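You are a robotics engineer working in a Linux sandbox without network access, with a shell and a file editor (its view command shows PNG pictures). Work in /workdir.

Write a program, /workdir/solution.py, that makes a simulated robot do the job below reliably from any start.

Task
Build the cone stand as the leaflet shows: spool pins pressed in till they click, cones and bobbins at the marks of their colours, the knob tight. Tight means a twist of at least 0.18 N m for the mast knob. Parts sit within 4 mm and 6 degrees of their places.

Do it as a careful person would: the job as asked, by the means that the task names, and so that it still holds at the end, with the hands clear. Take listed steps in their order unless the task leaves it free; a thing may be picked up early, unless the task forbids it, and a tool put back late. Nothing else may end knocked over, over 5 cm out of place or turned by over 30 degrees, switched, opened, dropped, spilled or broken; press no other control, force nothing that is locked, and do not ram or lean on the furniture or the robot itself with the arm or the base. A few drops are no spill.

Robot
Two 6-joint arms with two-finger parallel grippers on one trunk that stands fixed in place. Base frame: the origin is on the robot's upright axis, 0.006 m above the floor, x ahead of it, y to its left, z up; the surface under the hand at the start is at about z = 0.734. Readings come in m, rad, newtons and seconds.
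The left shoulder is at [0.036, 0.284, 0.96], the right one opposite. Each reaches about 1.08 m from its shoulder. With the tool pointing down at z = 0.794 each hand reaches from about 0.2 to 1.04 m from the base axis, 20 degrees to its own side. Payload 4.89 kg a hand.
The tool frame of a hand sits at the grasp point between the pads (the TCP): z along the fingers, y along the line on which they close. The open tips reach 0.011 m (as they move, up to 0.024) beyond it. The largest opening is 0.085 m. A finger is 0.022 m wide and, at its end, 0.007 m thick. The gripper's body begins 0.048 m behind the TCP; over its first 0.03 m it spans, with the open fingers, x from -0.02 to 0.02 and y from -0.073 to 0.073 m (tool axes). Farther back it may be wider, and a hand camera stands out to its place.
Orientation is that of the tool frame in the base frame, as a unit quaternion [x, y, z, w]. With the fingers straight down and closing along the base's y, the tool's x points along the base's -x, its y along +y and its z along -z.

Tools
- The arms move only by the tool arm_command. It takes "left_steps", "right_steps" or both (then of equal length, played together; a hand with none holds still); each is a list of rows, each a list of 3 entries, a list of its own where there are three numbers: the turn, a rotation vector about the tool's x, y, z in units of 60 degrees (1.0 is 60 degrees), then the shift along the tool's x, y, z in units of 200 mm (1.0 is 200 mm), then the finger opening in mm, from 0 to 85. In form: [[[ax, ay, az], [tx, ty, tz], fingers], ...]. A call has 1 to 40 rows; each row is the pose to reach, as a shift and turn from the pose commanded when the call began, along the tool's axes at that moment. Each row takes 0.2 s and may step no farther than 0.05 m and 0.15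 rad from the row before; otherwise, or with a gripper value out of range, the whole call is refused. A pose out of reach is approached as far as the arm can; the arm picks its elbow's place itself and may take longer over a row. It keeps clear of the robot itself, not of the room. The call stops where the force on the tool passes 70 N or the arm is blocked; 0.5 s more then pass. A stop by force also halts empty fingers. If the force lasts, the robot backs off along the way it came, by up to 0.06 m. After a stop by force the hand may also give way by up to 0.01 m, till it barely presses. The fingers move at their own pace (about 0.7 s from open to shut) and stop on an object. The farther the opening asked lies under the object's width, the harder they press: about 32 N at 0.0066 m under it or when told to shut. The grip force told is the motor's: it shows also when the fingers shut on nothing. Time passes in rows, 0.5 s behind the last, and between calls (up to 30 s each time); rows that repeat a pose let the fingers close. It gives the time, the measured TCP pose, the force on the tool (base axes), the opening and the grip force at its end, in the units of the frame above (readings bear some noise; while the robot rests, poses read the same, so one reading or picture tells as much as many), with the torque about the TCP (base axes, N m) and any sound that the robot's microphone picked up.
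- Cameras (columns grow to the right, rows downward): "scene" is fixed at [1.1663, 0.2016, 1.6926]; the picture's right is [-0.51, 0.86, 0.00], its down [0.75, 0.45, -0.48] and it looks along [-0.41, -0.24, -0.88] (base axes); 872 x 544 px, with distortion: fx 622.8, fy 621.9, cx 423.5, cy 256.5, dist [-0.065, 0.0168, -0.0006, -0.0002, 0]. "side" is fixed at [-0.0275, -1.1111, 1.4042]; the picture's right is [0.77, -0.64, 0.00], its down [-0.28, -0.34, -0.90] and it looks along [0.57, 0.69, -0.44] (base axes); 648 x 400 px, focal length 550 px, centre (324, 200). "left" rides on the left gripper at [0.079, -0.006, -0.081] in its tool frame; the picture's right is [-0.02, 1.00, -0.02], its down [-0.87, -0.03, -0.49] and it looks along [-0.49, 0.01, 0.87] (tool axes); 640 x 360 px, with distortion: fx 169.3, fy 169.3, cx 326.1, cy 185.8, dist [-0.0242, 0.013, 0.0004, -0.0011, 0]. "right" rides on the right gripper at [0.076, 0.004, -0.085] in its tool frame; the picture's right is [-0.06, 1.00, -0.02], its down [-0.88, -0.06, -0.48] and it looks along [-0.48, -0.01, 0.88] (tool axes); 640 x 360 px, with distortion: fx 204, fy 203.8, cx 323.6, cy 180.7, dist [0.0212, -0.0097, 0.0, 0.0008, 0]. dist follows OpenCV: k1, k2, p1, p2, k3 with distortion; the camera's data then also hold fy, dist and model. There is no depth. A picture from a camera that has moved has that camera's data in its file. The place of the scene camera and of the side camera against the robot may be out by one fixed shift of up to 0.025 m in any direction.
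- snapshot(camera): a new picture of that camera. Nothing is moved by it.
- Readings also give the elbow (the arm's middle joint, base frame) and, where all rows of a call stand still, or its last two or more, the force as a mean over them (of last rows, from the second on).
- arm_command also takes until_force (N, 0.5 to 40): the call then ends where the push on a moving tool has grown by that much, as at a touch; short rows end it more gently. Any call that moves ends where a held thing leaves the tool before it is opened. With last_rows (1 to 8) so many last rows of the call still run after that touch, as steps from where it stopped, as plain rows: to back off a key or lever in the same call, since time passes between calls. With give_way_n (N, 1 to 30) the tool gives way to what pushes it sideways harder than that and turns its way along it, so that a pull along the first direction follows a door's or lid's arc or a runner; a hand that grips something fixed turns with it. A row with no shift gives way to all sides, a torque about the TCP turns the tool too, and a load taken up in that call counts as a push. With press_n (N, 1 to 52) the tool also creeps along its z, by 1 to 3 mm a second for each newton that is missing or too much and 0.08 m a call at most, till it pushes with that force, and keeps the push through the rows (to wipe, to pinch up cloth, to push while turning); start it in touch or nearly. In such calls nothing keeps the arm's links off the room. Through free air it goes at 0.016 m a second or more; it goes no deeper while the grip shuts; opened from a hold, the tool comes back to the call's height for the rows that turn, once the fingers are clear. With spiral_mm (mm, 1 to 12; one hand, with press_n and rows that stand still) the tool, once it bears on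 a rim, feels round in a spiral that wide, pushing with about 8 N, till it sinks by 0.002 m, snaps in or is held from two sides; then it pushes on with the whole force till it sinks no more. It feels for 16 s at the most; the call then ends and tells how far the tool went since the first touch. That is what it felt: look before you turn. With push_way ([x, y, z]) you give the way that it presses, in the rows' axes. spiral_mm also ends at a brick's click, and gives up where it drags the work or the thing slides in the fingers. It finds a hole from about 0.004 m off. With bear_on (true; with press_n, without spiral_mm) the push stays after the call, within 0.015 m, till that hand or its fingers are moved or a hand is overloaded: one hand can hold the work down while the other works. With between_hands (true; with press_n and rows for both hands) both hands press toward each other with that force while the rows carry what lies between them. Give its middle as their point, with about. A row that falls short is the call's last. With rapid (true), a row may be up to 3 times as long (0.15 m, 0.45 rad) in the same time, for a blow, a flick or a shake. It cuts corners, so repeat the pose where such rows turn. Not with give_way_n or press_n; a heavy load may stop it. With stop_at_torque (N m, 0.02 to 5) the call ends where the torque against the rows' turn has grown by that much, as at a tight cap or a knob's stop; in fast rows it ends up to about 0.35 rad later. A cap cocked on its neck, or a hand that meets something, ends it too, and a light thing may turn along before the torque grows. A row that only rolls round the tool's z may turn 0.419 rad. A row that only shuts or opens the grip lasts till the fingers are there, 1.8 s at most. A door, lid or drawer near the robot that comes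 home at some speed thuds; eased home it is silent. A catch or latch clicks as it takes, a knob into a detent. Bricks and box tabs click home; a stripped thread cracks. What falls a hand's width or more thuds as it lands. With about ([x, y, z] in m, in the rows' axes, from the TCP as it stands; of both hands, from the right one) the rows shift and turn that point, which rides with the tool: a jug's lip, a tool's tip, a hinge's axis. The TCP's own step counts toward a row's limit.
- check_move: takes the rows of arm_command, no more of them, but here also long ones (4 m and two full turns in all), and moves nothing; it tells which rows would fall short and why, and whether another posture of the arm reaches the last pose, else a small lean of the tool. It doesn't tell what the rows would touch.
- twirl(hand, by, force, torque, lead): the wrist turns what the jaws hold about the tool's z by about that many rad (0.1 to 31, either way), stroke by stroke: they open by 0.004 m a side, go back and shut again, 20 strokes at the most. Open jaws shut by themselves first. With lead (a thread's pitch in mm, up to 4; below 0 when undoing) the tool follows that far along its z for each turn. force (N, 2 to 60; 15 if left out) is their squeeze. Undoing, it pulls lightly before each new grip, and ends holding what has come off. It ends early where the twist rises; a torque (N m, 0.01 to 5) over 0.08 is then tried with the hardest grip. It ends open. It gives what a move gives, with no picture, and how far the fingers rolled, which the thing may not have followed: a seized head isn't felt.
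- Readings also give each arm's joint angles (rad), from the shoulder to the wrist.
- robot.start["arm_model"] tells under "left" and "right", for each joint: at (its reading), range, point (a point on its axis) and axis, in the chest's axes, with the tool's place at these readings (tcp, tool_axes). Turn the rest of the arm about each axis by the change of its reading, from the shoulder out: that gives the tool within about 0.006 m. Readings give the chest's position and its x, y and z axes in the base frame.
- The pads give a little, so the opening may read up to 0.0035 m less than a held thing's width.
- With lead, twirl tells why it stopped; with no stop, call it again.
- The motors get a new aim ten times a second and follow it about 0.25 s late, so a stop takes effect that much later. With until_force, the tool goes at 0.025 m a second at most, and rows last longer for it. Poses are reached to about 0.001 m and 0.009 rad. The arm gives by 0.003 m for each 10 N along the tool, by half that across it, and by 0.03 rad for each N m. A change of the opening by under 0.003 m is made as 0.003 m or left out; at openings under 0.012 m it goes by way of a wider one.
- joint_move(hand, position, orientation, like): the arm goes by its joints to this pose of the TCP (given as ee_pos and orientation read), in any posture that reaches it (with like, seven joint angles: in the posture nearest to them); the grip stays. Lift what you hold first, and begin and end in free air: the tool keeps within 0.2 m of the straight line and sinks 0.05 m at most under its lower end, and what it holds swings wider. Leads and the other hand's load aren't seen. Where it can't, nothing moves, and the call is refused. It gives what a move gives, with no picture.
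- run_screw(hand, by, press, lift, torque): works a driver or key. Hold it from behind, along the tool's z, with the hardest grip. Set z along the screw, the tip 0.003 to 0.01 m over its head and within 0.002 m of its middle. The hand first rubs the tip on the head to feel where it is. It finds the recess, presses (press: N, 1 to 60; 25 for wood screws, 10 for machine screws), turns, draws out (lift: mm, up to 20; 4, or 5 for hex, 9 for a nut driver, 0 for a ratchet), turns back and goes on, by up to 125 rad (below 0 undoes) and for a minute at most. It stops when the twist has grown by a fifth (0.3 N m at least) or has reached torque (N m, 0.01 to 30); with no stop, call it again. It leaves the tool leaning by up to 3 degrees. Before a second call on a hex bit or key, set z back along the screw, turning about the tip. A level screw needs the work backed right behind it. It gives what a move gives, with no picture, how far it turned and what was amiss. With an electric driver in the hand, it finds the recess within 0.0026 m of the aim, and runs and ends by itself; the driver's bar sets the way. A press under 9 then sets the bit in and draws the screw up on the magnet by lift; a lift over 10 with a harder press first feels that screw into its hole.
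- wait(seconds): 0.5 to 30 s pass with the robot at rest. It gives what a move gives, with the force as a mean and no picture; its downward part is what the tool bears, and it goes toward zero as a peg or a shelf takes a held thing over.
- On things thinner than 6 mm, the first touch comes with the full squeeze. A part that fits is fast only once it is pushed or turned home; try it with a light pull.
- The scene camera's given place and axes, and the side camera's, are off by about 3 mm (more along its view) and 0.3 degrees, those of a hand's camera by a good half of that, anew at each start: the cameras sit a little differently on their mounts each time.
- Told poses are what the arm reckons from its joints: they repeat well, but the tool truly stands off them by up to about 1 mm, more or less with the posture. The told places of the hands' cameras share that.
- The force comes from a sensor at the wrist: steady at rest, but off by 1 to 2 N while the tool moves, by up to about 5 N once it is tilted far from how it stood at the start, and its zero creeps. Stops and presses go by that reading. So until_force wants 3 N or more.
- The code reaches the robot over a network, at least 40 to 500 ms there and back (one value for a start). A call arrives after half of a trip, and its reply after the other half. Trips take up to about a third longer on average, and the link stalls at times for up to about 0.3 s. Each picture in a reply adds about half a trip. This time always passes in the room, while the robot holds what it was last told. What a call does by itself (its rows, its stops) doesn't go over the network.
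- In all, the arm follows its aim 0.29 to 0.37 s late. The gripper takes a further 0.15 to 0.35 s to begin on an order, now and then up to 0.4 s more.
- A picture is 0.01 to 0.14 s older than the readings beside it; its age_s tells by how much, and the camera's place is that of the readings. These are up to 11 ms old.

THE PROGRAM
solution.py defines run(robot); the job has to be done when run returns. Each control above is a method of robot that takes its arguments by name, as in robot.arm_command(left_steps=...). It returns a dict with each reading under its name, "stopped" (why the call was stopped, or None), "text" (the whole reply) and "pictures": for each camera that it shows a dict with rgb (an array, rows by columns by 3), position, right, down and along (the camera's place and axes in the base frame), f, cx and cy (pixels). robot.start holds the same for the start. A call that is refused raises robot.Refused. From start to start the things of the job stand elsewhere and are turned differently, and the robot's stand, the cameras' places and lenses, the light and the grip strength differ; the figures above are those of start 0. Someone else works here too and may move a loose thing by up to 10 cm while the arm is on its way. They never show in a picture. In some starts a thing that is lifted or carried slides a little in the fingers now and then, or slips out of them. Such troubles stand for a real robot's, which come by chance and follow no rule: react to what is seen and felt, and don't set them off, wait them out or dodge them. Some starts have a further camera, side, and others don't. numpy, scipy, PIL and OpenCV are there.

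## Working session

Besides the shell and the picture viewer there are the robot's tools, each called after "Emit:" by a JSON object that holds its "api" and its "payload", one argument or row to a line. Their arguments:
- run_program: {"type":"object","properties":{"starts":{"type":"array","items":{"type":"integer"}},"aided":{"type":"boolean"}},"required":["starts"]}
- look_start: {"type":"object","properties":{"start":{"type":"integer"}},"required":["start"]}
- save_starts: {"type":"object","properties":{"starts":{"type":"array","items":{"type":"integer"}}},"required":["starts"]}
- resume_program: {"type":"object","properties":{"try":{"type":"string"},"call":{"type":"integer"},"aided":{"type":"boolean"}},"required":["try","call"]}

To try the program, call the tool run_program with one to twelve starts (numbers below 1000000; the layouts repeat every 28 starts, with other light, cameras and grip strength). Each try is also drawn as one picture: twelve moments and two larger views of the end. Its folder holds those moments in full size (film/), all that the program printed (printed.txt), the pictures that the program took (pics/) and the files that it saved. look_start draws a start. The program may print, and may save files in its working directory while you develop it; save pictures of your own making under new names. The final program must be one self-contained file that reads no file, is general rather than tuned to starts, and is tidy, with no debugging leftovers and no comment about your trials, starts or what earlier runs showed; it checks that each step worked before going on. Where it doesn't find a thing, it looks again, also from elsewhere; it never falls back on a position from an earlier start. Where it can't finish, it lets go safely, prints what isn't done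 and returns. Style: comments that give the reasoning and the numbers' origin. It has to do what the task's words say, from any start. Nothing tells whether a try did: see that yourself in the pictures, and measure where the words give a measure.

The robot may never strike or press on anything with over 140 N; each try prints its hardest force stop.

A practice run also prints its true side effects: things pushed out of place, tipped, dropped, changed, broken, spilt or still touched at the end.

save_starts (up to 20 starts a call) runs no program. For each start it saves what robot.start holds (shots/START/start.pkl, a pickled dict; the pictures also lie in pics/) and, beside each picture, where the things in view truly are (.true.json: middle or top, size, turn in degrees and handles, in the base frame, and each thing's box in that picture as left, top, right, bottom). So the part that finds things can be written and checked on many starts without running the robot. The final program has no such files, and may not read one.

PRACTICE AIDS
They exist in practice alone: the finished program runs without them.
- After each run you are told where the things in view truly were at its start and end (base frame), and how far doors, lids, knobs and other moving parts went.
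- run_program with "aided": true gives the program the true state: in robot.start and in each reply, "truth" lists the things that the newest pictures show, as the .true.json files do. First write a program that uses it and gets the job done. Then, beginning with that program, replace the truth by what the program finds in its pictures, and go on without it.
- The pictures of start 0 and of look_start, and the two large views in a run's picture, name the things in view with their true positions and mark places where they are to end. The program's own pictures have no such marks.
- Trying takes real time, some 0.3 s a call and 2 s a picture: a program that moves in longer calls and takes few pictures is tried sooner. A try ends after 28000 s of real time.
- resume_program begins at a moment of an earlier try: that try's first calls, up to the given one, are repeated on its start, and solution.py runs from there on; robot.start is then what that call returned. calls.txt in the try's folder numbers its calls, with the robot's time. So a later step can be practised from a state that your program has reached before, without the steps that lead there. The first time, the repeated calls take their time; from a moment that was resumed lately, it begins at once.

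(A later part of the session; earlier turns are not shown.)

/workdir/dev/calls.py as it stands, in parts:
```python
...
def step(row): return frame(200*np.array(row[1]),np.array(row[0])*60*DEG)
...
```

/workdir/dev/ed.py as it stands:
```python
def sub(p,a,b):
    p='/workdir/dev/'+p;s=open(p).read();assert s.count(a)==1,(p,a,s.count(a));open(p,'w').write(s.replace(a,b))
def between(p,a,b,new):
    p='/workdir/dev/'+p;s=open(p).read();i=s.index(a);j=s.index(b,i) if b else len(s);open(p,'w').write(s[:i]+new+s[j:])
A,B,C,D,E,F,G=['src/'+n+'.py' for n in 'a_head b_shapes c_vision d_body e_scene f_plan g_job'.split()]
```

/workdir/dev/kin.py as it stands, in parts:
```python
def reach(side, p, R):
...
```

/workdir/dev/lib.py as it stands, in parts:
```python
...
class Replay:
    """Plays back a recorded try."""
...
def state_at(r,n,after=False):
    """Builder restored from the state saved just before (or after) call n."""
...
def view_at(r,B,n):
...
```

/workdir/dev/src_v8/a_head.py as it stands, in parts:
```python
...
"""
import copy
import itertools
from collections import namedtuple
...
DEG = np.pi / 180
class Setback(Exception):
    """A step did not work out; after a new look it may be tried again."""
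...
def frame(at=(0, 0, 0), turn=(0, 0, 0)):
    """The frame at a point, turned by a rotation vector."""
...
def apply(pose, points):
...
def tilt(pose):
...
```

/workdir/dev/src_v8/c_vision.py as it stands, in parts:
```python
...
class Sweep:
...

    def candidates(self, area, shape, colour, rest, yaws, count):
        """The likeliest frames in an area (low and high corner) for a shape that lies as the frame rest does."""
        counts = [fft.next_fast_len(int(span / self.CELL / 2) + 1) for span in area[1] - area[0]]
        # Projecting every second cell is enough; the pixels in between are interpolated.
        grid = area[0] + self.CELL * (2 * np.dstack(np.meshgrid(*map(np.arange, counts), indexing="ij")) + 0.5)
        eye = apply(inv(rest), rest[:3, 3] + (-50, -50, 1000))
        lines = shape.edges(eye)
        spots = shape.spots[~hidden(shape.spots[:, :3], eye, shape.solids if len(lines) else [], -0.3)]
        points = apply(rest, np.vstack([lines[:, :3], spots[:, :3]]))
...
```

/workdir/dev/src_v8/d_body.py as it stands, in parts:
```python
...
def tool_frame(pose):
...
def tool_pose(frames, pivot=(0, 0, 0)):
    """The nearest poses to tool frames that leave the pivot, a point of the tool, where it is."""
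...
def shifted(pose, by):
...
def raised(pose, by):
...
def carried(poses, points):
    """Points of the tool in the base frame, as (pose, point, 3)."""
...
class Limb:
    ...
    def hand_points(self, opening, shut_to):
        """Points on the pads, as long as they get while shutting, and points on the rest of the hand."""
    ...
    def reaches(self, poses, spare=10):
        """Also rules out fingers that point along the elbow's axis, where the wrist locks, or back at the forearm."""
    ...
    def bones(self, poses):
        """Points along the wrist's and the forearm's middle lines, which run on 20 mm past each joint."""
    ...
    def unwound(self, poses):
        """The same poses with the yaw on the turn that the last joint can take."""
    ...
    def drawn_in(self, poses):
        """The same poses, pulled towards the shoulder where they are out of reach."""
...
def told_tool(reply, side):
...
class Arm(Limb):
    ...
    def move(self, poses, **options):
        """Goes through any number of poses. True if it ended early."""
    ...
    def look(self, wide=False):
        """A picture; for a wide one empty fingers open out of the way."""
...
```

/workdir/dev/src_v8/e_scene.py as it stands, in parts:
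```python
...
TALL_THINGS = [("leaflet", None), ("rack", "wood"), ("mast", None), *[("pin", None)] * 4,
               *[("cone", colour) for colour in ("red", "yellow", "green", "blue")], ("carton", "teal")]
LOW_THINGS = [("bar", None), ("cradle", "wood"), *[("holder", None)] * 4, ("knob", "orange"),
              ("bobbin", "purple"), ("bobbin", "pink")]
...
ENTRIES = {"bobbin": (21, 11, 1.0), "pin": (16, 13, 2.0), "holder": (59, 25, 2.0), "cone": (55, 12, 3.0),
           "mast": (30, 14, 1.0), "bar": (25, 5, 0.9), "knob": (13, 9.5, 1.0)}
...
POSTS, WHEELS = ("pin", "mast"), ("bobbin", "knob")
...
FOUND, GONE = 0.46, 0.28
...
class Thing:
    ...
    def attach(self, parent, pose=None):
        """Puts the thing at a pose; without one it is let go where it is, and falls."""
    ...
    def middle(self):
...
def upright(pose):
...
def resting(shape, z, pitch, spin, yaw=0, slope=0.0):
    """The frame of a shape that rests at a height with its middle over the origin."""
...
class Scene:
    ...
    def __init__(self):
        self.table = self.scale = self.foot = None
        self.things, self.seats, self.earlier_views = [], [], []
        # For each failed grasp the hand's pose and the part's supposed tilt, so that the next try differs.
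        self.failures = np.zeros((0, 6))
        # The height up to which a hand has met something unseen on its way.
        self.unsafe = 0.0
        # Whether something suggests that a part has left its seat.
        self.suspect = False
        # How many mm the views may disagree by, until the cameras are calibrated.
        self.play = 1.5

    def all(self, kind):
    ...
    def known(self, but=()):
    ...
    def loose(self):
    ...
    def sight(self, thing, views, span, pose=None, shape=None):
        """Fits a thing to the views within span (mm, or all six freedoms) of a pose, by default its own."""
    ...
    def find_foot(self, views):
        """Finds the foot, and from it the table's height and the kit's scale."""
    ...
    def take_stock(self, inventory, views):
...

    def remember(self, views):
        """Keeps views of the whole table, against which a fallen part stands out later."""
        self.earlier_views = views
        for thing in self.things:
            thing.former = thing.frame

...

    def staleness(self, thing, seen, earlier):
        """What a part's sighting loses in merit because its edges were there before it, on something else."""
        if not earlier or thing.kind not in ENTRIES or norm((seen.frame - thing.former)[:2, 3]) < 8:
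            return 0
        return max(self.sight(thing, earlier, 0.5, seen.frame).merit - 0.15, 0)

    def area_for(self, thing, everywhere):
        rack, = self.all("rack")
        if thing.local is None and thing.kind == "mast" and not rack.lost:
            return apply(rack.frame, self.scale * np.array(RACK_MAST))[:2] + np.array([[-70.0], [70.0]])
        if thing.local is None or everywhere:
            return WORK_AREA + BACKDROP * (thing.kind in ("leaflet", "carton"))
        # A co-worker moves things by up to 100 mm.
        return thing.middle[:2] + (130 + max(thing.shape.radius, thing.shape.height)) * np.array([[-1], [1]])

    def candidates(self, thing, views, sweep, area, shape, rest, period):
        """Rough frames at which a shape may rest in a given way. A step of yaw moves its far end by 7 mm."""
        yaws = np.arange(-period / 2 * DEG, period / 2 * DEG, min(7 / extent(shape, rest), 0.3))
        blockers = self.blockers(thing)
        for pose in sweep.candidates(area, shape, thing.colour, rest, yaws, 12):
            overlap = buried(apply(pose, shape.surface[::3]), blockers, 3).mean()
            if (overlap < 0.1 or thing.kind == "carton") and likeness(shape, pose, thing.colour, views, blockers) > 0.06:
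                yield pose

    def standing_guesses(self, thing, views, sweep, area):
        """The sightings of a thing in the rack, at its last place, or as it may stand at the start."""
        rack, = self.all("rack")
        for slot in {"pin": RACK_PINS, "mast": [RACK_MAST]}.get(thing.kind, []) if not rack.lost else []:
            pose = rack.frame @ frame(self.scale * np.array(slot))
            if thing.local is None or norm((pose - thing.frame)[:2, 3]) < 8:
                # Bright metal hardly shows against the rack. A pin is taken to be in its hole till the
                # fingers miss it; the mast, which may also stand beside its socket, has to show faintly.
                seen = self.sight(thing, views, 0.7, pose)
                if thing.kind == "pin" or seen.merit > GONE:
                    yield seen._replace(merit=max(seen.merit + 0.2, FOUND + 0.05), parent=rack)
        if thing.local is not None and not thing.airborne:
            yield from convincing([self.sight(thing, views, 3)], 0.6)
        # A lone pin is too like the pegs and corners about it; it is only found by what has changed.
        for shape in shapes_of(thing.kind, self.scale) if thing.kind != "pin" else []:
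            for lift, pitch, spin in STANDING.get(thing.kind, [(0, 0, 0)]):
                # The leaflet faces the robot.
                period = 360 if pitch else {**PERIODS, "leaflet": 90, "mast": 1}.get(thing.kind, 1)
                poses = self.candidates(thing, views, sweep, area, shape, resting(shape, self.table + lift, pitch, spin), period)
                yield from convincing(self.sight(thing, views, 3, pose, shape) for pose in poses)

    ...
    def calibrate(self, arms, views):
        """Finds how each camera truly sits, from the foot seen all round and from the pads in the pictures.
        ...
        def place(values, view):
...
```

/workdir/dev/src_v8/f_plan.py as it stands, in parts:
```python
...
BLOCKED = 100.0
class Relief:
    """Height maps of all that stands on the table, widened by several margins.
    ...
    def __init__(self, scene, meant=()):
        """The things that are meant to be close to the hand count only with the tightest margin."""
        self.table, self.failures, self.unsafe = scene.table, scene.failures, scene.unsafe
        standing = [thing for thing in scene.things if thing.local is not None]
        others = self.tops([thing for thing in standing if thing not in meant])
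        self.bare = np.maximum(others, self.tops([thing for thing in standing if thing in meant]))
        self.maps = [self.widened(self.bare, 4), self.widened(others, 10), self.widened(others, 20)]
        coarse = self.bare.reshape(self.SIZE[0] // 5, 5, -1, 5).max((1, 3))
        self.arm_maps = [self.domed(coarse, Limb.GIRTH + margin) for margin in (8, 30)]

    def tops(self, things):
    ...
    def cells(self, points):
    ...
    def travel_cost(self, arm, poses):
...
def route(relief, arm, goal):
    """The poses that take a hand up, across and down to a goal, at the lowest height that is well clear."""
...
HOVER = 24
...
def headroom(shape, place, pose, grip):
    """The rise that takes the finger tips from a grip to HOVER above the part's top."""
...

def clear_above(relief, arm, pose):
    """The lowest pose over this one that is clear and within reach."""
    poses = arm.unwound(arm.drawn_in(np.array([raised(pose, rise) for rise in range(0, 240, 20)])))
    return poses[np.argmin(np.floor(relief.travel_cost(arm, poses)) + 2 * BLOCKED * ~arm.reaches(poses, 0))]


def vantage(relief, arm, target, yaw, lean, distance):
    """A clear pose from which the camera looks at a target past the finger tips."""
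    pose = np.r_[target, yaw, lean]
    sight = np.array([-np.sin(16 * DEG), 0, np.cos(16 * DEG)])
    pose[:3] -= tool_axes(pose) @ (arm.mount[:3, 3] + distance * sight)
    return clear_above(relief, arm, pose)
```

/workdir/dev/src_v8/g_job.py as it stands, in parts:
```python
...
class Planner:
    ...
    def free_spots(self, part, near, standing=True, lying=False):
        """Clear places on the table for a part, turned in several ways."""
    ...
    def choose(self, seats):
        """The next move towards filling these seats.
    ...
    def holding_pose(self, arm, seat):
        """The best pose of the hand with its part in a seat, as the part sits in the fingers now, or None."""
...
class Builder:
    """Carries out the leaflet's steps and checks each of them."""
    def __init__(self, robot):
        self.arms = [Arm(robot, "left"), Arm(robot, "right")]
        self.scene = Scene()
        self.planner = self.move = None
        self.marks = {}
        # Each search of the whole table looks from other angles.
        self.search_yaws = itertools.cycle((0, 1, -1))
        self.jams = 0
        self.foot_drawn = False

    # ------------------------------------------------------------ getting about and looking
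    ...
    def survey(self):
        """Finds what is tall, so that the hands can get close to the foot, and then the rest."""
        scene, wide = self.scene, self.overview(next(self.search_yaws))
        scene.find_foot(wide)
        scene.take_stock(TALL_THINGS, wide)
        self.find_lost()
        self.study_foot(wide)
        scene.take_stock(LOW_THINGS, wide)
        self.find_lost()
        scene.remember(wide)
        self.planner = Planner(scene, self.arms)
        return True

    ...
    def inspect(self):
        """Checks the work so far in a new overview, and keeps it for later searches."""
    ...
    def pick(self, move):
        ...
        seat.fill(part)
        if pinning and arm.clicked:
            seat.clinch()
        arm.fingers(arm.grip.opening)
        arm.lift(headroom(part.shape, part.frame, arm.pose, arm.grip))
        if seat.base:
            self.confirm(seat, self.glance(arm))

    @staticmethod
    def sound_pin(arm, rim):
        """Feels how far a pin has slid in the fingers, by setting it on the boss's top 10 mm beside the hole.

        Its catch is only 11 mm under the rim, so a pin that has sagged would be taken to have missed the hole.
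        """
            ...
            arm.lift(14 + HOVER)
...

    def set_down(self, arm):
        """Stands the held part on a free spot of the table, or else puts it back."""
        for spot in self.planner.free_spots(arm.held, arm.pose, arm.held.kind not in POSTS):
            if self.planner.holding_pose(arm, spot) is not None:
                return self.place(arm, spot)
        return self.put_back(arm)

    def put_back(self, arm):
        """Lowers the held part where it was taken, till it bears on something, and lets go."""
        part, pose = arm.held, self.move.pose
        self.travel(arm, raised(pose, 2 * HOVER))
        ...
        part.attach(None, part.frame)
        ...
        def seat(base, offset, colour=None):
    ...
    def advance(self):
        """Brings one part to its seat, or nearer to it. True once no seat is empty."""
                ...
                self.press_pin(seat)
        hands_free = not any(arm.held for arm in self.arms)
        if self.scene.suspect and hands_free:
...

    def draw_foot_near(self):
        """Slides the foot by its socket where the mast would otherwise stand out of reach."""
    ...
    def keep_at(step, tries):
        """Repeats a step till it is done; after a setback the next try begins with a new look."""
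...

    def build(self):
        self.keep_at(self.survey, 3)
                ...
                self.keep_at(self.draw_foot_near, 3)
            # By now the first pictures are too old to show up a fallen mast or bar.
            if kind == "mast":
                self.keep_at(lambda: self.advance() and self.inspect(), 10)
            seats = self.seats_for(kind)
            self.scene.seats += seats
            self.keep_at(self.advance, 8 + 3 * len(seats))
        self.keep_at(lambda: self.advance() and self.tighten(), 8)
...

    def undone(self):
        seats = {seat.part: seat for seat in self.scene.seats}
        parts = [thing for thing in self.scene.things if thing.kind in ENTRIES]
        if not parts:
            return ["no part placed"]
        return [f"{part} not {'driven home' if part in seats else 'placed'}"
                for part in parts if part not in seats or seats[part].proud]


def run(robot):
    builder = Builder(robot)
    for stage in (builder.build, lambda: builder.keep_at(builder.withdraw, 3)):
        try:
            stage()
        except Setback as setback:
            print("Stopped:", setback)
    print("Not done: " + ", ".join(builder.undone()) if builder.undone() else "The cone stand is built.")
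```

```bash
cd /workdir; export OMP_NUM_THREADS=1; grep -n keep_at dev/*.py | cut -c1-200; cat dev/x_mischief.py; cat dev/x_resume.py; cat dev/dry.py
```

```text
dev/x_drop.py:17:_keep_at = Builder.keep_at
dev/x_drop.py:20:    if getattr(step, '__name__', '') != 'advance': return _keep_at(step, tries)
dev/x_drop.py:35:Builder.keep_at = staticmethod(_k)
dev/x_mischief.py:12:_keep_at = Builder.keep_at
dev/x_mischief.py:15:    if getattr(step, '__name__', '') != 'advance': return _keep_at(step, tries)
dev/x_mischief.py:22:        _keep_at(lambda: b.find_lost() or True, 3)
dev/x_mischief.py:24:    _keep_at(step, tries)
dev/x_mischief.py:28:        except Setback: _keep_at(step, tries); continue
dev/x_mischief.py:32:Builder.keep_at = staticmethod(_k)
dev/x_resume.py:10:    b.keep_at(b.advance, 11)
dev/x_resume.py:11:    if b.scene.seats[-1].kind == 'knob': b.keep_at(lambda: b.advance() and b.tighten(), 8)
dev/x_resume.py:12:    b.keep_at(lambda: b.advance() and b.inspect(), 10)

_DICE = []; _DONE = set()
def _aside(b, part, lying):
    P, S = b.planner, b.scene; grips = grips_of(part.kind, S.scale, lying); up = P.pickups(part, grips)
    spots = P.free_spots(part, part.middle, not lying, lying); _DICE[0].shuffle(spots)
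    for spot in spots:
        m = P.best_move(part, grips, up, P.deliveries(part, grips, spot), spot)
        if m.cost < 8:
            _log('MISCHIEF', part, 'cost %.1f lean %.0f' % (m.cost, m.pose[4] / DEG), spot.frame()[:3, 3].round())
            b.pick(m); b.place(m.arm, spot); return True
    _log('MISCHIEF none for', part)
_keep_at = Builder.keep_at
def _k(step, tries):
    b = _B[0]; S = b.scene
    if getattr(step, '__name__', '') != 'advance': return _keep_at(step, tries)
    if not _DICE: _DICE.append(np.random.default_rng(int(abs(b.arms[0].mount).sum() * 1e6)))
    kind = S.seats[-1].kind
    for part in S.all(kind) if kind in WHEELS else []:
        try:
            if _aside(b, part, True): part.lost = True
        except Setback: pass
        _keep_at(lambda: b.find_lost() or True, 3)
        if any(a.held for a in b.arms): break
    _keep_at(step, tries)
    for victim in {'holder': ['holder'], 'bar': ['cone', 'bobbin']}.get(kind, []):
        seat = _DICE[0].choice([s for s in S.seats if s.kind == victim]); part = seat.part; seat.part = None; part.attach(None, part.frame)
        try: _aside(b, part, False)
        except Setback: _keep_at(step, tries); continue
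        _DONE.add((seat, part))
    for seat, part in _DONE: seat.fill(part)
    _DONE.clear()
Builder.keep_at = staticmethod(_k)

_R = pickle.load(open('/workdir/dev/resume.pkl', 'rb'))
_limb = Limb.__init__
Limb.__init__ = lambda s, start, side: _limb(s, _R['start'], side)
def _build(b):
    now = b.arms[0].reading; _restore(b, _R['state'])
    for a in b.arms: a.reading = now if 'left_ee_pos' in now else a.reading
    for d in _R['views']:
        v = View.__new__(View); vars(v).update(d, hand=[Solid(c) for c in d['hand']]); b.scene.earlier_views.append(v)
    b.keep_at(b.advance, 11)
    if b.scene.seats[-1].kind == 'knob': b.keep_at(lambda: b.advance() and b.tighten(), 8)
    b.keep_at(lambda: b.advance() and b.inspect(), 10)
Builder.build = _build
# dry run of planning + routes on a saved state with an ideal robot
exec(open('/workdir/dev/lib.py').read())
r=Replay(sys.argv[1])
for k in sorted(r.states)[:-1]:
    B=state_at(r,k);S=B.scene;empty=[s for s in S.seats if not s.part]
    if not empty: continue
    m=B.planner.choose(empty);a=m.arm;p=raised(m.pose,headroom(m.part.shape,m.part.frame,m.pose,m.grip));T=tool_frame(p)
    a.reading={**a.reading,a.side+'_ee_pos':T[:3,3]/1e3,a.side+'_orientation':Rotation.from_matrix(T[:3,:3]).as_quat(),a.side+'_gripper_width':m.grip.width/1e3}
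    m.part.attach(a,a.frame@inv(m.grip.frame));a.held,a.grip=m.part,m.grip
    h=B.planner.holding_pose(a,m.seat);R=route(Relief(S),a,raised(h,m.seat.depth+HOVER))
    print(k,m.part,'%.1f'%m.cost,(R[:,2]-p[2]).round().astype(int),'d',int(norm((h-p)[:2])))
    m.part.attach(None);m.part.lost=True;a.held=None
    if m.part.kind=='mast': print([vantage(Relief(S),a,np.r_[m.part.middle[:2],S.table],y*DEG,l*DEG,290).round() for y,l in ((0,-16),(70,8))])
```

```bash
cd /workdir; export OMP_NUM_THREADS=1; cat > /tmp/fence.py <<'EOF'
exec(open('/workdir/dev/lib.py').read())
import warnings; warnings.simplefilter('ignore')
rows=[]
for d in sorted(os.path.basename(x) for p in ('016_*','018_*','019_*','020_*') for x in glob.glob('/workdir/runs/'+p)):
    r=Replay(d);B=state_at(r,min(r.states));S=B.scene;arm=B.arms[0]
    ymax=max(apply(t.frame,t.shape.corners)[:,1].max() for t in S.known() if t.kind not in('carton','leaflet'))
    P=np.array([arm.unwound(tool_pose(told_tool(o,'left'))) for n,name,kw,o in r.rec if name!='snapshot'])
    b=arm.bones(P)[...,1].max(1)+52;h=carried(P,np.vstack(arm.hand_points(85,85)))[...,1].max(1)
    c=S.all('carton')[0]
    rows.append((int(d[9:])%28,d,round(ymax),'carton',None if c.local is None else round(c.middle[1]),'arm',round(b.max()),round(b[12:].max()),'low',round(b[P[:,2]<960].max()),'hand',round(h.max())))
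for x in sorted(rows): print(*x)
EOF
python /tmp/fence.py
```

```text
0 019_start168 308 carton 300 arm 590 590 low 413 hand 496
1 019_start169 436 carton 424 arm 619 619 low 619 hand 495
2 019_start170 638 carton 720 arm 751 751 low 751 hand 620
3 018_start171 546 carton 570 arm 635 635 low 635 hand 524
4 019_start172 338 carton 456 arm 590 590 low 513 hand 496
5 019_start173 480 carton 490 arm 621 621 low 621 hand 513
6 019_start174 350 carton 382 arm 590 590 low 503 hand 496
7 019_start175 608 carton 702 arm 631 631 low 631 hand 528
8 016_start120 317 carton 384 arm 590 590 low 343 hand 496
8 019_start176 318 carton 360 arm 591 591 low 343 hand 496
9 016_start121 417 carton 634 arm 590 590 low 558 hand 495
9 020_start177 416 carton 498 arm 591 590 low 557 hand 495
10 016_start122 424 carton 756 arm 591 591 low 525 hand 496
10 020_start178 424 carton 490 arm 590 590 low 524 hand 495
11 016_start123 321 carton 346 arm 591 591 low 469 hand 495
11 020_start179 322 carton 362 arm 590 590 low 469 hand 495
12 016_start124 237 carton 230 arm 591 591 low 314 hand 495
12 020_start180 236 carton 186 arm 591 591 low 313 hand 496
13 016_start125 373 carton 392 arm 590 590 low 548 hand 495
13 020_start181 374 carton 374 arm 591 590 low 464 hand 495
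14 016_start126 471 carton 258 arm 591 590 low 535 hand 495
14 020_start182 473 carton 260 arm 591 591 low 535 hand 495
15 016_start127 395 carton 470 arm 590 590 low 575 hand 495
15 020_start183 394 carton 466 arm 590 590 low 575 hand 495
16 016_start128 456 carton 682 arm 619 619 low 619 hand 509
16 020_start184 456 carton 528 arm 619 619 low 619 hand 509
17 016_start129 420 carton 488 arm 591 591 low 533 hand 496
17 020_start185 420 carton 694 arm 590 590 low 533 hand 495
18 018_start158 351 carton 498 arm 590 590 low 414 hand 495
18 020_start186 353 carton 692 arm 590 590 low 415 hand 494
19 018_start159 366 carton 364 arm 590 589 low 532 hand 495
20 018_start160 425 carton 424 arm 591 590 low 538 hand 496
21 018_start161 417 carton 324 arm 590 590 low 494 hand 495
22 018_start162 426 carton 406 arm 590 590 low 539 hand 495
23 018_start163 401 carton 364 arm 590 590 low 426 hand 495
24 018_start164 436 carton 706 arm 590 590 low 577 hand 495
25 018_start165 483 carton 478 arm 591 590 low 590 hand 498
26 018_start166 601 carton 720 arm 591 591 low 494 hand 501
26 019_start166 601 carton 726 arm 736 736 low 736 hand 618
27 019_start167 495 carton 696 arm 590 590 low 552 hand 496
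```

```bash
cd /workdir; export OMP_NUM_THREADS=1; cat > /tmp/e.py <<'EOF'
exec(open('/workdir/dev/ed.py').read())
# 1. deeper list of upright candidates; an overlooked part is not stale
sub(E,'''    def candidates(self, thing, views, sweep, area, shape, rest, period):
        """Rough frames at which a shape may rest in a given way. A step of yaw moves its far end by 7 mm."""''',
'''    def candidates(self, thing, views, sweep, area, shape, rest, period, count=12):
        """Rough frames at which a shape may rest in a given way. A step of yaw moves its far end by 7 mm."""''')
sub(E,"rest, yaws, 12):","rest, yaws, count):")
sub(E,'''                poses = self.candidates(thing, views, sweep, area, shape, resting(shape, self.table + lift, pitch, spin), period)
''','''                rest = resting(shape, self.table + lift, pitch, spin)
                # A white holder in the shade is hardly lighter than the table, and may rank far down in the sweep.
                poses = self.candidates(thing, views, sweep, area, shape, rest, period, 80 if thing.kind == "holder" else 12)
''')
between(E,"    def staleness(","    def area_for",'''    def staleness(self, thing, seen, earlier):
        """What a part's sighting loses in merit because its edges were there before it, on something else."""
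        if not earlier or thing.kind not in ENTRIES or norm((seen.frame - thing.former)[:2, 3]) < 8:
            return 0
        here, there = (self.sight(thing, earlier, 0.5, pose).merit for pose in (seen.frame, thing.former))
        # If it stood out here more than at its supposed place, it has been here all along.
        overlooked = upright(seen.frame) and thing.kind not in POSTS and there < FOUND + 0.05 < here
        return 0 if overlooked else max(here - 0.15, 0)

''')
# 2. the wall
sub(E,'''        # The height up to which a hand has met something unseen on its way.
        self.unsafe = 0.0
''','''        # The height up to which a hand has met something unseen on its way.
        self.unsafe = 0.0
        # How far to the left the arms may go: at first as far as the overview needs; see widen.
        self.fence = 640.0
''')
sub(E,'''    def remember(self, views):''','''    def widen(self):
        """A wall stands some 190 mm beyond the table's left end, and so at least that far beyond the kit."""
        self.fence = max(self.fence, *[apply(part.frame, part.shape.corners)[:, 1].max() + 170 for part in self.loose()])

    def remember(self, views):''')
sub(F,'''        others = self.tops([thing for thing in standing if thing not in meant])
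''','''        others = self.tops([thing for thing in standing if thing not in meant])
        others[:, self.cells(np.array([0, scene.fence]))[1]:] = 2000
''')
between(F,"def clear_above","def vantage",'''def clear_above(relief, arm, pose):
    """The lowest pose over this one, or else further from the wall, that is clear and within reach."""
    poses = [shifted(pose, (0, -aside, rise)) for aside in range(0, 400, 80) for rise in range(0, 240, 20)]
    poses = arm.unwound(arm.drawn_in(np.array(poses)))
    return poses[np.argmin(np.floor(relief.travel_cost(arm, poses)) + 2 * BLOCKED * ~arm.reaches(poses, 0))]


''')
sub(G,'''        scene.remember(wide)
''','''        scene.widen()
        scene.remember(wide)
''')
# 3. bumps
sub(G,'''        self.jams = 0
        self.foot_drawn = False
''','''        self.jams = self.bumps = 0
        self.foot_drawn = self.inspected = False
''')
between(G,"        hands_free = not any","    def draw_foot_near",'''        if self.scene.suspect:
            for arm in self.arms:
                if arm.held:
                    self.set_down(arm)
            self.inspect()
        empty = [seat for seat in self.scene.seats if not seat.part]
        if not empty:
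            return True
        if not any(arm.held for arm in self.arms):
            self.jams = 0
            # What has left its seat is put back before the leaflet's later steps go on.
            self.pick(self.planner.choose([seat for seat in empty if seat.kind == empty[0].kind]))
        try:
            self.place(self.move.arm, self.move.seat)
        except Jam:
            # After a second jam the part is taken anew, as it or its seat may be otherwise than is believed.
            self.jams += 1
            self.scene.suspect |= self.jams > 1
            raise
        return False

''')
between(G,"    def set_down","    def put_back",'''    def set_down(self, arm):
        """Stands the held part on a free spot of the table, or else puts it back."""
        spots = self.planner.free_spots(arm.held, arm.pose, arm.held.kind not in POSTS)
        for spot in [spot for spot in spots if self.planner.holding_pose(arm, spot) is not None][:1]:
            with contextlib.suppress(Jam):
                self.place(arm, spot)
        if arm.held:
            self.put_back(arm)

''')
sub(A,"import copy\n","import contextlib\nimport copy\n")
between(G,"    @staticmethod\n    def keep_at","    def build",'''    def keep_at(self, step, tries):
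        """Repeats a step till it is done; after a setback the next try begins with a new look."""
        reason = "the step does not come to an end"
        for _ in range(tries):
            try:
                if step():
                    return
            except Setback as setback:
                reason = str(setback)
                print("Setback:", reason)
                if isinstance(setback, Bump):
                    # All things are checked before the next try. What two such checks miss is not pushed against again.
                    self.scene.suspect, self.bumps = True, self.bumps + 1
                    if self.bumps > 2:
                        break
        raise Setback(reason)

''')
sub(G,'''            # By now the first pictures are too old to show up a fallen mast or bar.
''','''            # The cones are checked while no bar is over them; the new pictures also show up a mast or bar that falls.
''')
sub(G,'''        self.keep_at(lambda: self.advance() and self.inspect(), 10)

    def withdraw''','''        self.keep_at(lambda: self.advance() and self.inspect(), 10)
        self.inspected = True

    def withdraw''')
between(G,"    def undone",None,'''    def undone(self):
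        seats = {seat.part: seat for seat in self.scene.seats}
        parts = [thing for thing in self.scene.things if thing.kind in ENTRIES]
        if not self.planner:
            return ["no part placed"]
        return [f"{part} not {'driven home' if part in seats else 'placed'}"
                for part in parts if part not in seats or seats[part].proud] + ["no last check"] * (not self.inspected)


def run(robot):
    builder = Builder(robot)
    for stage in (builder.build, lambda: builder.keep_at(builder.withdraw, 3)):
        try:
            stage()
        except Setback as setback:
            print("Stopped:", setback)
    print("Not done: " + ", ".join(builder.undone()) if builder.undone() else "The cone stand is built.")
''')
EOF
python /tmp/e.py && grep -n "SETBACK" runs/022_start191/log.txt | cut -c1-170 | head -20; grep -n "SETBACK" runs/022_start189/log.txt | cut -c1-170 | head -30
```

```text
8:[56 163s] SETBACK the pink bobbin is not where it was
25:[122 313s] SETBACK the leaflet is not where it was
173:[324 792s] SETBACK the holder has left its seat
240:[485 1162s] SETBACK the right arm was stopped: stopped in row 3 (right hand): the force on the tool passed its limit at 80 N (the readings are from after the stop); t
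242:[486 1165s] SETBACK the right arm was stopped: stopped in row 7 (right hand): the force on the tool passed its limit at 81 N (the readings are from after the stop); t
244:[487 1168s] SETBACK the right arm was stopped: stopped in row 7 (right hand): the force on the tool passed its limit at 80 N (the readings are from after the stop); t
246:[488 1170s] SETBACK the right arm was stopped: stopped in row 7 (right hand): the force on the tool passed its limit at 78 N (the readings are from after the stop); t
248:[489 1173s] SETBACK the right arm was stopped: stopped in row 7 (right hand): the force on the tool passed its limit at 81 N (the readings are from after the stop); t
250:[490 1175s] SETBACK the right arm was stopped: stopped in row 7 (right hand): the force on the tool passed its limit at 70 N (the readings are from after the stop); t
252:[491 1178s] SETBACK the right arm was stopped: stopped in row 7 (right hand): the force on the tool passed its limit at 84 N (the readings are from after the stop); t
254:[492 1180s] SETBACK the right arm was stopped: stopped in row 7 (right hand): the force on the tool passed its limit at 70 N (the readings are from after the stop); t
256:[493 1183s] SETBACK the right arm was stopped: stopped in row 7 (right hand): the force on the tool passed its limit at 84 N (the readings are from after the stop); t
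258:[494 1186s] SETBACK the right arm was stopped: stopped in row 7 (right hand): the force on the tool passed its limit at 79 N (the readings are from after the stop); t
260:[495 1188s] SETBACK the right arm was stopped: stopped in row 7 (right hand): the force on the tool passed its limit at 79 N (the readings are from after the stop); t
262:[496 1191s] SETBACK the right arm was stopped: stopped in row 7 (right hand): the force on the tool passed its limit at 81 N (the readings are from after the stop); t
263:[496 1191s] SETBACK the right arm was stopped: stopped in row 7 (right hand): the force on the tool passed its limit at 81 N (the readings are from after the stop); t
10:[59 172s] SETBACK the purple bobbin cannot be brought to its place as it is held
11:[59 172s] SETBACK the purple bobbin cannot be brought to its place as it is held
12:[59 172s] SETBACK the purple bobbin cannot be brought to its place as it is held
150:[245 621s] SETBACK the red cone is not to be seen in its seat
160:[305 776s] SETBACK the red cone does not get home; it ends -10 mm above its seat
164:[309 788s] SETBACK the red cone does not get home; it ends -9 mm above its seat
169:[342 846s] SETBACK the holder has left its seat
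173:[416 1023s] SETBACK the holder has moved
179:[468 1136s] SETBACK the holder is not where it was
182:[517 1238s] SETBACK no hand can get at the next holder or its place
185:[565 1374s] SETBACK the holder is not to be seen
190:[617 1546s] SETBACK the holder is not where it was
194:[643 1609s] SETBACK the holder is not where it was
199:[694 1747s] SETBACK the left arm was stopped: stopped in row 21 (left hand): the force on the tool passed its limit at 119 N (the readings are from after the stop); t
202:[695 1750s] SETBACK the left arm was stopped: stopped in row 9 (left hand): the force on the tool passed its limit at 172 N (the readings are from after the stop); th
205:[696 1754s] SETBACK the left arm was stopped: stopped in row 8 (left hand): the arm was blocked; the commanded pose is now the measured one
208:[697 1757s] SETBACK the left arm was stopped: stopped in row 8 (left hand): the force on the tool passed its limit at 116 N (the readings are from after the stop); th
211:[698 1760s] SETBACK the left arm was stopped: stopped in row 7 (left hand): the force on the tool passed its limit at 128 N (the readings are from after the stop); th
214:[699 1764s] SETBACK the left arm was stopped: stopped in row 8 (left hand): the force on the tool passed its limit at 116 N (the readings are from after the stop); th
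217:[700 1767s] SETBACK the left arm was stopped: stopped in row 9 (left hand): the force on the tool passed its limit at 106 N (the readings are from after the stop); th
220:[701 1771s] SETBACK the left arm was stopped: stopped in row 9 (left hand): the arm was blocked (forearm on something outside); the commanded pose is now the measured
223:[702 1774s] SETBACK the left arm was stopped: stopped in row 9 (left hand): the force on the tool passed its limit at 125 N (the readings are from after the stop); th
226:[703 1779s] SETBACK the left arm was stopped: stopped in row 11 (left hand): the force on the tool passed its limit at 77 N (the readings are from after the stop); th
227:[703 1779s] SETBACK the left arm was stopped: stopped in row 11 (left hand): the force on the tool passed its limit at 77 N (the readings are from after the stop); th
229:[704 1780s] SETBACK the left arm was stopped: stopped in row 2 (left hand): the arm was blocked (hand on something outside); the commanded pose is now the measured on
```

```bash
cd /workdir; dev/sec 022_start191 425 486 200; echo; dev/sec 022_start189 225 470 200; grep -h -e 'MISCHIEF' -e SETBACK -e TIGHT runs/022_start187/log.txt runs/022_start190/log.txt | cut -c1-110
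```

```text
[430 1023s] picked w 19.3 of 19.1 merit 0.84 ERR [-13.4 85.7 -98.4] tilt 0
[433 1032s] grip [-0.12 -0.12 0. ] s0.52 sh0.83 [ 0.78 -0.15 0. ] s0.53 sh0.83 ERR [ 0.3 -0.4 -0.3] tilt 0
[434 1039s] THREAD mast calls 1 gap 0.4
[437 1042s] confirm mast m0.59 sh0.90 [-0.08 -0.1 1.22] t0.1 ERR [ 0.2 0. -0.7] tilt 0
[437 1042s] MOVE left bar cost 2.4 yaw 121 lean -32 grip [ 7. 0. 31.] -> mast [ 757. -211. 925.]
[444 1061s] picked w 21.6 of 20.7 merit 0.92 ERR [ 0.6 -0.4 -37.3] tilt 6
[447 1068s] grip [ 0.06 -0.04 -0. ] s0.65 sh0.62 [-0.24 -0.02 -0. ] s0.65 sh0.62 ERR [-0.3 -0.3 0.1] tilt 6
[449 1078s] THREAD bar calls 2 gap 1.5
[452 1082s] confirm bar m0.94 sh0.80 [-0.28 -0.38 1.39] t0.1 ERR [ 0.2 0. -1.2] tilt 0
[452 1082s] MISCHIEF red cone cost 0.5 lean -12 [ 658. -454. 736.]
[460 1103s] picked w 48.1 of 48.8 merit 1.02 ERR [ 0.6 -0.3 -65.2] tilt 0
[462 1108s] grip [-0. -0.28 -0. ] s0.75 sh0.96 [-0. -0.28 -0. ] s0.75 sh0.96 ERR [ 0.5 0.5 -0.3] tilt 0
[463 1112s] THREAD cone calls 1 gap 0.0
[465 1115s] MISCHIEF purple bobbin cost 2.3 lean -6 [683. -54. 736.]
[471 1128s] picked w 21.2 of 21.8 merit 0.82 ERR [ 0.4 -0.2 -35. ] tilt 0
[474 1135s] grip [0.24 0.01 0. ] s0.76 sh0.61 [ 0.53 0.02 -0. ] s0.78 sh0.61 ERR [-0.4 -0.3 0.2] tilt 0
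[475 1139s] THREAD bobbin calls 1 gap -0.1
[477 1142s] MISCHIEF knob cost 1.2 lean 42 [ 658. -512. 750.]
[483 1155s] picked w 28.4 of 27.8 merit 0.76 
[485 1162s] SETBACK the right arm was stopped: stopped in row 3 (right hand): the force on the tool passed its limit at 80 N (the readings are from after the stop); the commanded pose is now the measu
[486 1165s] SETBACK the right arm was stopped: stopped in row 7 (right hand): the force on the tool passed its limit at 81 N (the readings are from after the stop); the commanded pose is now the measu

[227 576s] picked w 31.2 of 32.7 merit 0.74 ERR [ -1. 0.6 -49.1] tilt 1
[229 579s] grip [-0.26 0.02 0. ] s0.47 sh0.68 [-0.54 0.01 0. ] s0.49 sh0.66 ERR [-1.6 0.1 0.5] tilt 0
[230 583s] THREAD holder calls 1 gap 0.0
[232 586s] MOVE right red cone cost 1.8 yaw -150 lean -30 grip [ 6. 0. 85.] -> pin [ 939. -109. 765.]
[239 607s] picked w 44.0 of 44.4 merit 1.00 ERR [ -0.8 0.9 -60.7] tilt 0
[241 610s] grip [ 0.12 -0.09 0. ] s0.50 sh0.98 [ 3.44 -0.03 0. ] s0.62 sh0.99 ERR [-0.6 0.9 4.5] tilt 1
[242 618s] THREAD cone calls 1 gap 1.1
[245 621s] SETBACK the red cone is not to be seen in its seat
[270 674s] things red cone [-0.5 -0.4 0. ] tilt 0;
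[296 747s] AUDIT foo 74/4.8 mas 60/4.2 con 82/7.7 con 87/9.8 con 89/9.9 con 83/9.4 bar 66/7.7 hol 80/7.5 hol 74/7.7 hol 10/0.0 hol 78/7.7 kno 92/11.9 bob 66/5.7 bob 77/5.5
[296 747s] MOVE right red cone cost 0.5 yaw 15 lean 12 grip [-2. 0. 84.] -> pin [ 939. -109. 765.]
[301 764s] picked w 45.6 of 45.0 merit 0.98 ERR [ -0.6 1. -61. ] tilt 1
[303 766s] grip [ 0.01 0.07 -0. ] s0.64 sh0.95 [ 0.02 0.07 -0. ] s0.64 sh0.95 ERR [-0.2 0.5 0.6] tilt 0
[305 776s] SETBACK the red cone does not get home; it ends -10 mm above its seat
[307 778s] grip [-0.1 0. -0. ] s0.63 sh0.95 [-0.12 -0. -0. ] s0.63 sh0.95 ERR [0. 0.1 0.1] tilt 0
[309 788s] SETBACK the red cone does not get home; it ends -9 mm above its seat
[311 791s] grip [ 0.09 -0.04 -0. ] s0.69 sh0.96 [ 0.11 -0.04 -0. ] s0.69 sh0.96 ERR [-0.4 0.5 0.5] tilt 0
[312 794s] THREAD cone calls 1 gap 4.0
[342 846s] SETBACK the holder has left its seat
[342 846s] AUDIT foo 76/4.8 mas 59/4.2 con 70/10.2 con 87/9.5 con 89/10.0 con 82/9.1 bar 67/7.7 hol 80/7.6 hol 76/7.6 hol 0/7.4
[364 894s] things holder LOST;
[390 950s] things holder [-324.4 -357.3 -20.2] tilt 0;
[416 1023s] SETBACK the holder has moved
[416 1023s] AUDIT foo 74/5.4 mas 59/4.2 con 70/10.1 con 87/9.5 con 89/9.9 con 82/9.1 bar 66/7.7 hol 81/7.5 hol 75/7.5 hol 22/2.6
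[439 1072s] things holder [-455.4 -390.8 -20.2] tilt 0;
[465 1126s] AUDIT foo 73/5.4 mas 59/4.2 con 70/10.2 con 87/9.5 con 89/9.9 con 82/9.1 bar 66/7.7 hol 79/7.6 hol 75/7.6 hol 7/0.8 hol 77/7.7 kno 91/12.0 bob 65/5.7 bob 77/5.3
[465 1126s] MOVE right holder cost 2.1 yaw -90 lean -47 grip [-8. 0. 34.] -> pin [ 939. -109. 761.]
[468 1136s] MISSED holder
[468 1136s] SETBACK the holder is not where it was
[51 121s] MISCHIEF purple bobbin cost 1.5 lean 42 [704. -80. 744.]
[86 228s] MISCHIEF pink bobbin cost 1.5 lean 42 [754. -30. 744.]
[95 253s] SETBACK the purple bobbin is not where it was
[121 317s] SETBACK the purple bobbin is not where it was
[152 394s] SETBACK the pink bobbin is not where it was
[182 468s] SETBACK the holder is not where it was
[209 544s] SETBACK the holder is not where it was
[360 945s] SETBACK the holder slipped out of the fingers
[399 1047s] MISCHIEF holder cost 0.3 lean 0 [ 725. -201.  734.]
[451 1152s] SETBACK the holder has left its seat
[623 1581s] MISCHIEF green cone cost 0.5 lean 0 [ 700. -126.  734.]
[634 1608s] MISCHIEF pink bobbin cost 1.2 lean -18 [675.  74. 734.]
[641 1627s] SETBACK the pink bobbin slipped out of the fingers
[690 1740s] MISCHIEF knob cost 1.1 lean 42 [ 630. -356.  747.]
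[834 2101s] TIGHT True
[51 120s] MISCHIEF purple bobbin cost 1.1 lean -50 [ 638. -318.  753.]
[59 167s] SETBACK the holder is not where it was
[83 241s] SETBACK the holder is not where it was
[221 600s] SETBACK the holder slipped out of the fingers
[279 753s] MISCHIEF holder cost 0.4 lean 0 [ 657. -143.  742.]
[300 811s] SETBACK the red cone does not get home; it ends -10 mm above its seat
[304 823s] SETBACK the red cone does not get home; it ends -9 mm above its seat
[336 877s] SETBACK the holder has left its seat
[427 1097s] SETBACK the red cone is not where it was
[548 1421s] SETBACK the bar slipped out of the fingers
[596 1565s] MISCHIEF blue cone cost 0.6 lean 6 [ 807. -393.  742.]
[603 1583s] SETBACK the blue cone slipped out of the fingers
[639 1687s] MISCHIEF pink bobbin cost 0.8 lean 12 [ 682. -118.  742.]
[649 1707s] MISCHIEF knob cost 1.2 lean -50 [638. -12. 756.]
[792 2099s] TIGHT True
[820 2147s] SETBACK the pink bobbin has left its seat
```

```bash
cd /workdir; export OMP_NUM_THREADS=1
sed -i 's/^_keep_at = Builder.keep_at$/_keep_at0 = Builder.keep_at; _keep_at = lambda *a: _keep_at0(_B[0], *a)/' dev/x_drop.py dev/x_mischief.py
cat > /tmp/t188b.py <<'EOF'
exec(open('/workdir/dev/lib.py').read())
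for d in sys.argv[1:]:
    r=Replay(d);B=Builder(r);t0=time.time()
    ns=sorted(r.files);wide=[view_at(r,B,n) for n in ns[:12]];S=B.scene
    S.find_foot(wide); S.take_stock(TALL_THINGS,wide)
    S.calibrate(B.arms,wide+[view_at(r,B,n) for n in ns[12:22]]);t1=time.time()
    S.take_stock(LOW_THINGS,wide);S.widen()
    print(d,[(t.middle[:2].round(),round(tilt(t.frame)/DEG)) for t in S.all('holder')],S.fence,round(t1-t0),round(time.time()-t1))
EOF
python /tmp/t188b.py 022_start188 019_start170; cat dev/fallplan.py
```

```text
022_start188 [(array([ 581., -354.]), 0), (array([ 743., -404.]), 0), (array([ 876., -598.]), 0), (array([1014., -330.]), 0)] 640.0 42 20
019_start170 [(array([ 677., -251.]), 0), (array([ 774., -251.]), 0), (array([ 807., -350.]), 0), (array([974.,  32.]), 0)] 807.9402143881605 42 29
# offline: plans the moves that bring each dropped part of the dataset home
exec(open('/workdir/dev/lib.py').read())
from multiprocessing import Pool
C=pickle.load(open('/workdir/dev/drops.pkl','rb'))
def go(i):
    c=C[i];r,B,t=drop_scene(c);S=B.scene
    if c.get('pose') is None: return None
    t.attach(None,c['pose']);t.lost=False;out=['%d %s t%.0f low%.1f (%.0f,%.0f):'%(i,t.kind,tilt(t.frame)/DEG,apply(t.frame,t.shape.corners)[:,2].min()-S.table,*t.middle[:2])];t0=time.process_time()
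    for o in S.loose():
        if o is not t and o.kind==t.kind and t.kind in('pin','holder'): o.kind='x'+o.kind
    if not [s for s in S.seats if not s.part and s.takes(t)]:
        if t.kind!='bar': return None
        m,=S.all('mast');S.seats+=B.seats_for('mast');S.seats[-1].fill(m);m.lost=False;S.seats+=B.seats_for('bar')
    if t.kind in('mast','bar'):
        for o,at in zip(S.all('cone'),BOSSES): o.attach(S.foot,S.foot.frame@frame(S.scale*np.r_[at,34]));S.seats.append(Seat('cone',S.foot,o.local));S.seats[-1].part=o
        S.things=[o for o in S.things if o not in S.loose() or o.kind in('mast','bar','knob')]
    for k in range(6):
        try: m=B.planner.choose([s for s in S.seats if not s.part and s.takes(t)])
        except Setback as e: out.append('FAIL');break
        P=m.seat.frame();out.append('%s%s c%.1f l%.0f>%s'%('' if m.part is t else 'CLEAR '+str(m.part)+' ',m.arm.side[0],m.cost,m.pose[4]/DEG,'seat' if m.seat.base else 't%.0f'%(tilt(P)/DEG)))
        if m.seat.base: break
        m.part.attach(None,P)
    return ' '.join(out)+' cpu %.0f'%(time.process_time()-t0)
I=[i for k in sys.argv[1:] for i,c in enumerate(C) if k in (c['kind'],str(i))]
with Pool(2) as p:
    for x in p.imap(go,I):
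        if x: print(x,flush=True)<string>:46: DeprecationWarning: Pickle, copy, and deepcopy support will be removed from itertools in Python 3.14.
```

```bash
cd /workdir; export OMP_NUM_THREADS=1; cat > /tmp/dry2.py <<'EOF'
exec(open('/workdir/dev/lib.py').read())
import warnings; warnings.simplefilter('ignore')
for d in sys.argv[1:]:
  r=Replay(d);S=state_at(r,min(r.states)).scene;S.widen();fence=S.fence;out=[]
  logged={int(m[1]):(m[2],float(m[3])) for m in re.finditer(r'\[(\d+) \d+s\] MOVE (\w+) .* cost ([\d.]+)',open(r.d+'/log.txt').read())}
  for k in sorted(r.states)[:-1]:
    if logged.get(k,'r')[0]!='left': continue
    B=state_at(r,k);S=B.scene;S.fence=fence;empty=[s for s in S.seats if not s.part]
    if not empty: continue
    m=B.planner.choose(empty);a=m.arm;p=raised(m.pose,headroom(m.part.shape,m.part.frame,m.pose,m.grip));T=tool_frame(p)
    R0=route(Relief(S),a,p)
    a.reading={**a.reading,a.side+'_ee_pos':T[:3,3]/1e3,a.side+'_orientation':Rotation.from_matrix(T[:3,:3]).as_quat(),a.side+'_gripper_width':m.grip.width/1e3}
    m.part.attach(a,a.frame@inv(m.grip.frame));a.held,a.grip=m.part,m.grip
    h=B.planner.holding_pose(a,m.seat);R=route(Relief(S),a,raised(h,m.seat.depth+HOVER))
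    out.append('%s %.1f/%.1f'%(m.part.kind[:3],m.cost,logged[k][1]))
  print(d,round(fence),*out,flush=True)
EOF
time python /tmp/dry2.py 019_start169 019_start170 018_start171 019_start173 019_start175 020_start184 019_start166 018_start164 016_start127
```

```text
019_start169 640 bob 0.0/0.0 con 0.1/0.1 con 0.6/0.6 bar 1.9/1.7
019_start170 808 bob 0.0/0.0 bob 0.0/0.0 hol 1.0/1.0 con 0.1/0.1 con 0.4/0.4 con 0.0/0.0 con 0.0/0.0 bar 0.7/0.7 bar 0.7/0.7 kno 0.5/0.5
018_start171 716 bob 0.4/0.4 hol 0.1/0.1 hol 0.1/0.1 hol 0.1/0.1 hol 0.1/0.1 hol 0.1/0.1 con 0.2/0.2 con 0.2/0.2 con 0.6/0.6 bar 3.9/3.9
019_start173 650 bob 0.0/0.0 bob 0.0/0.0 hol 0.0/0.0 con 0.1/0.1 con 0.1/0.1 con 0.2/0.2 con 0.5/0.5 bar 2.8/2.8
019_start175 642 hol 0.0/0.0 hol 0.1/0.1 con 0.0/0.0 con 0.0/0.0 con 0.0/0.0 con 0.0/0.0 con 0.1/0.1 bar 1.2/0.6 kno 0.3/0.3
020_start184 640 con 0.1/0.1 con 0.0/0.0 con 0.7/0.7 bar 3.2/2.6
019_start166 771 bob 0.3/0.3 con 0.1/0.1 con 0.5/0.5 con 0.6/0.6 con 0.3/0.3 con 0.0/0.0 con 1.4/1.4 bar 0.9/0.9 kno 0.5/0.5
018_start164 640 hol 0.0/0.0 con 1.7/1.7 con 0.0/0.0 bar 2.2/2.2
016_start127 640 bar 2.7/2.7
real	1m41.764s
user	1m40.953s
sys	0m0.736s
```

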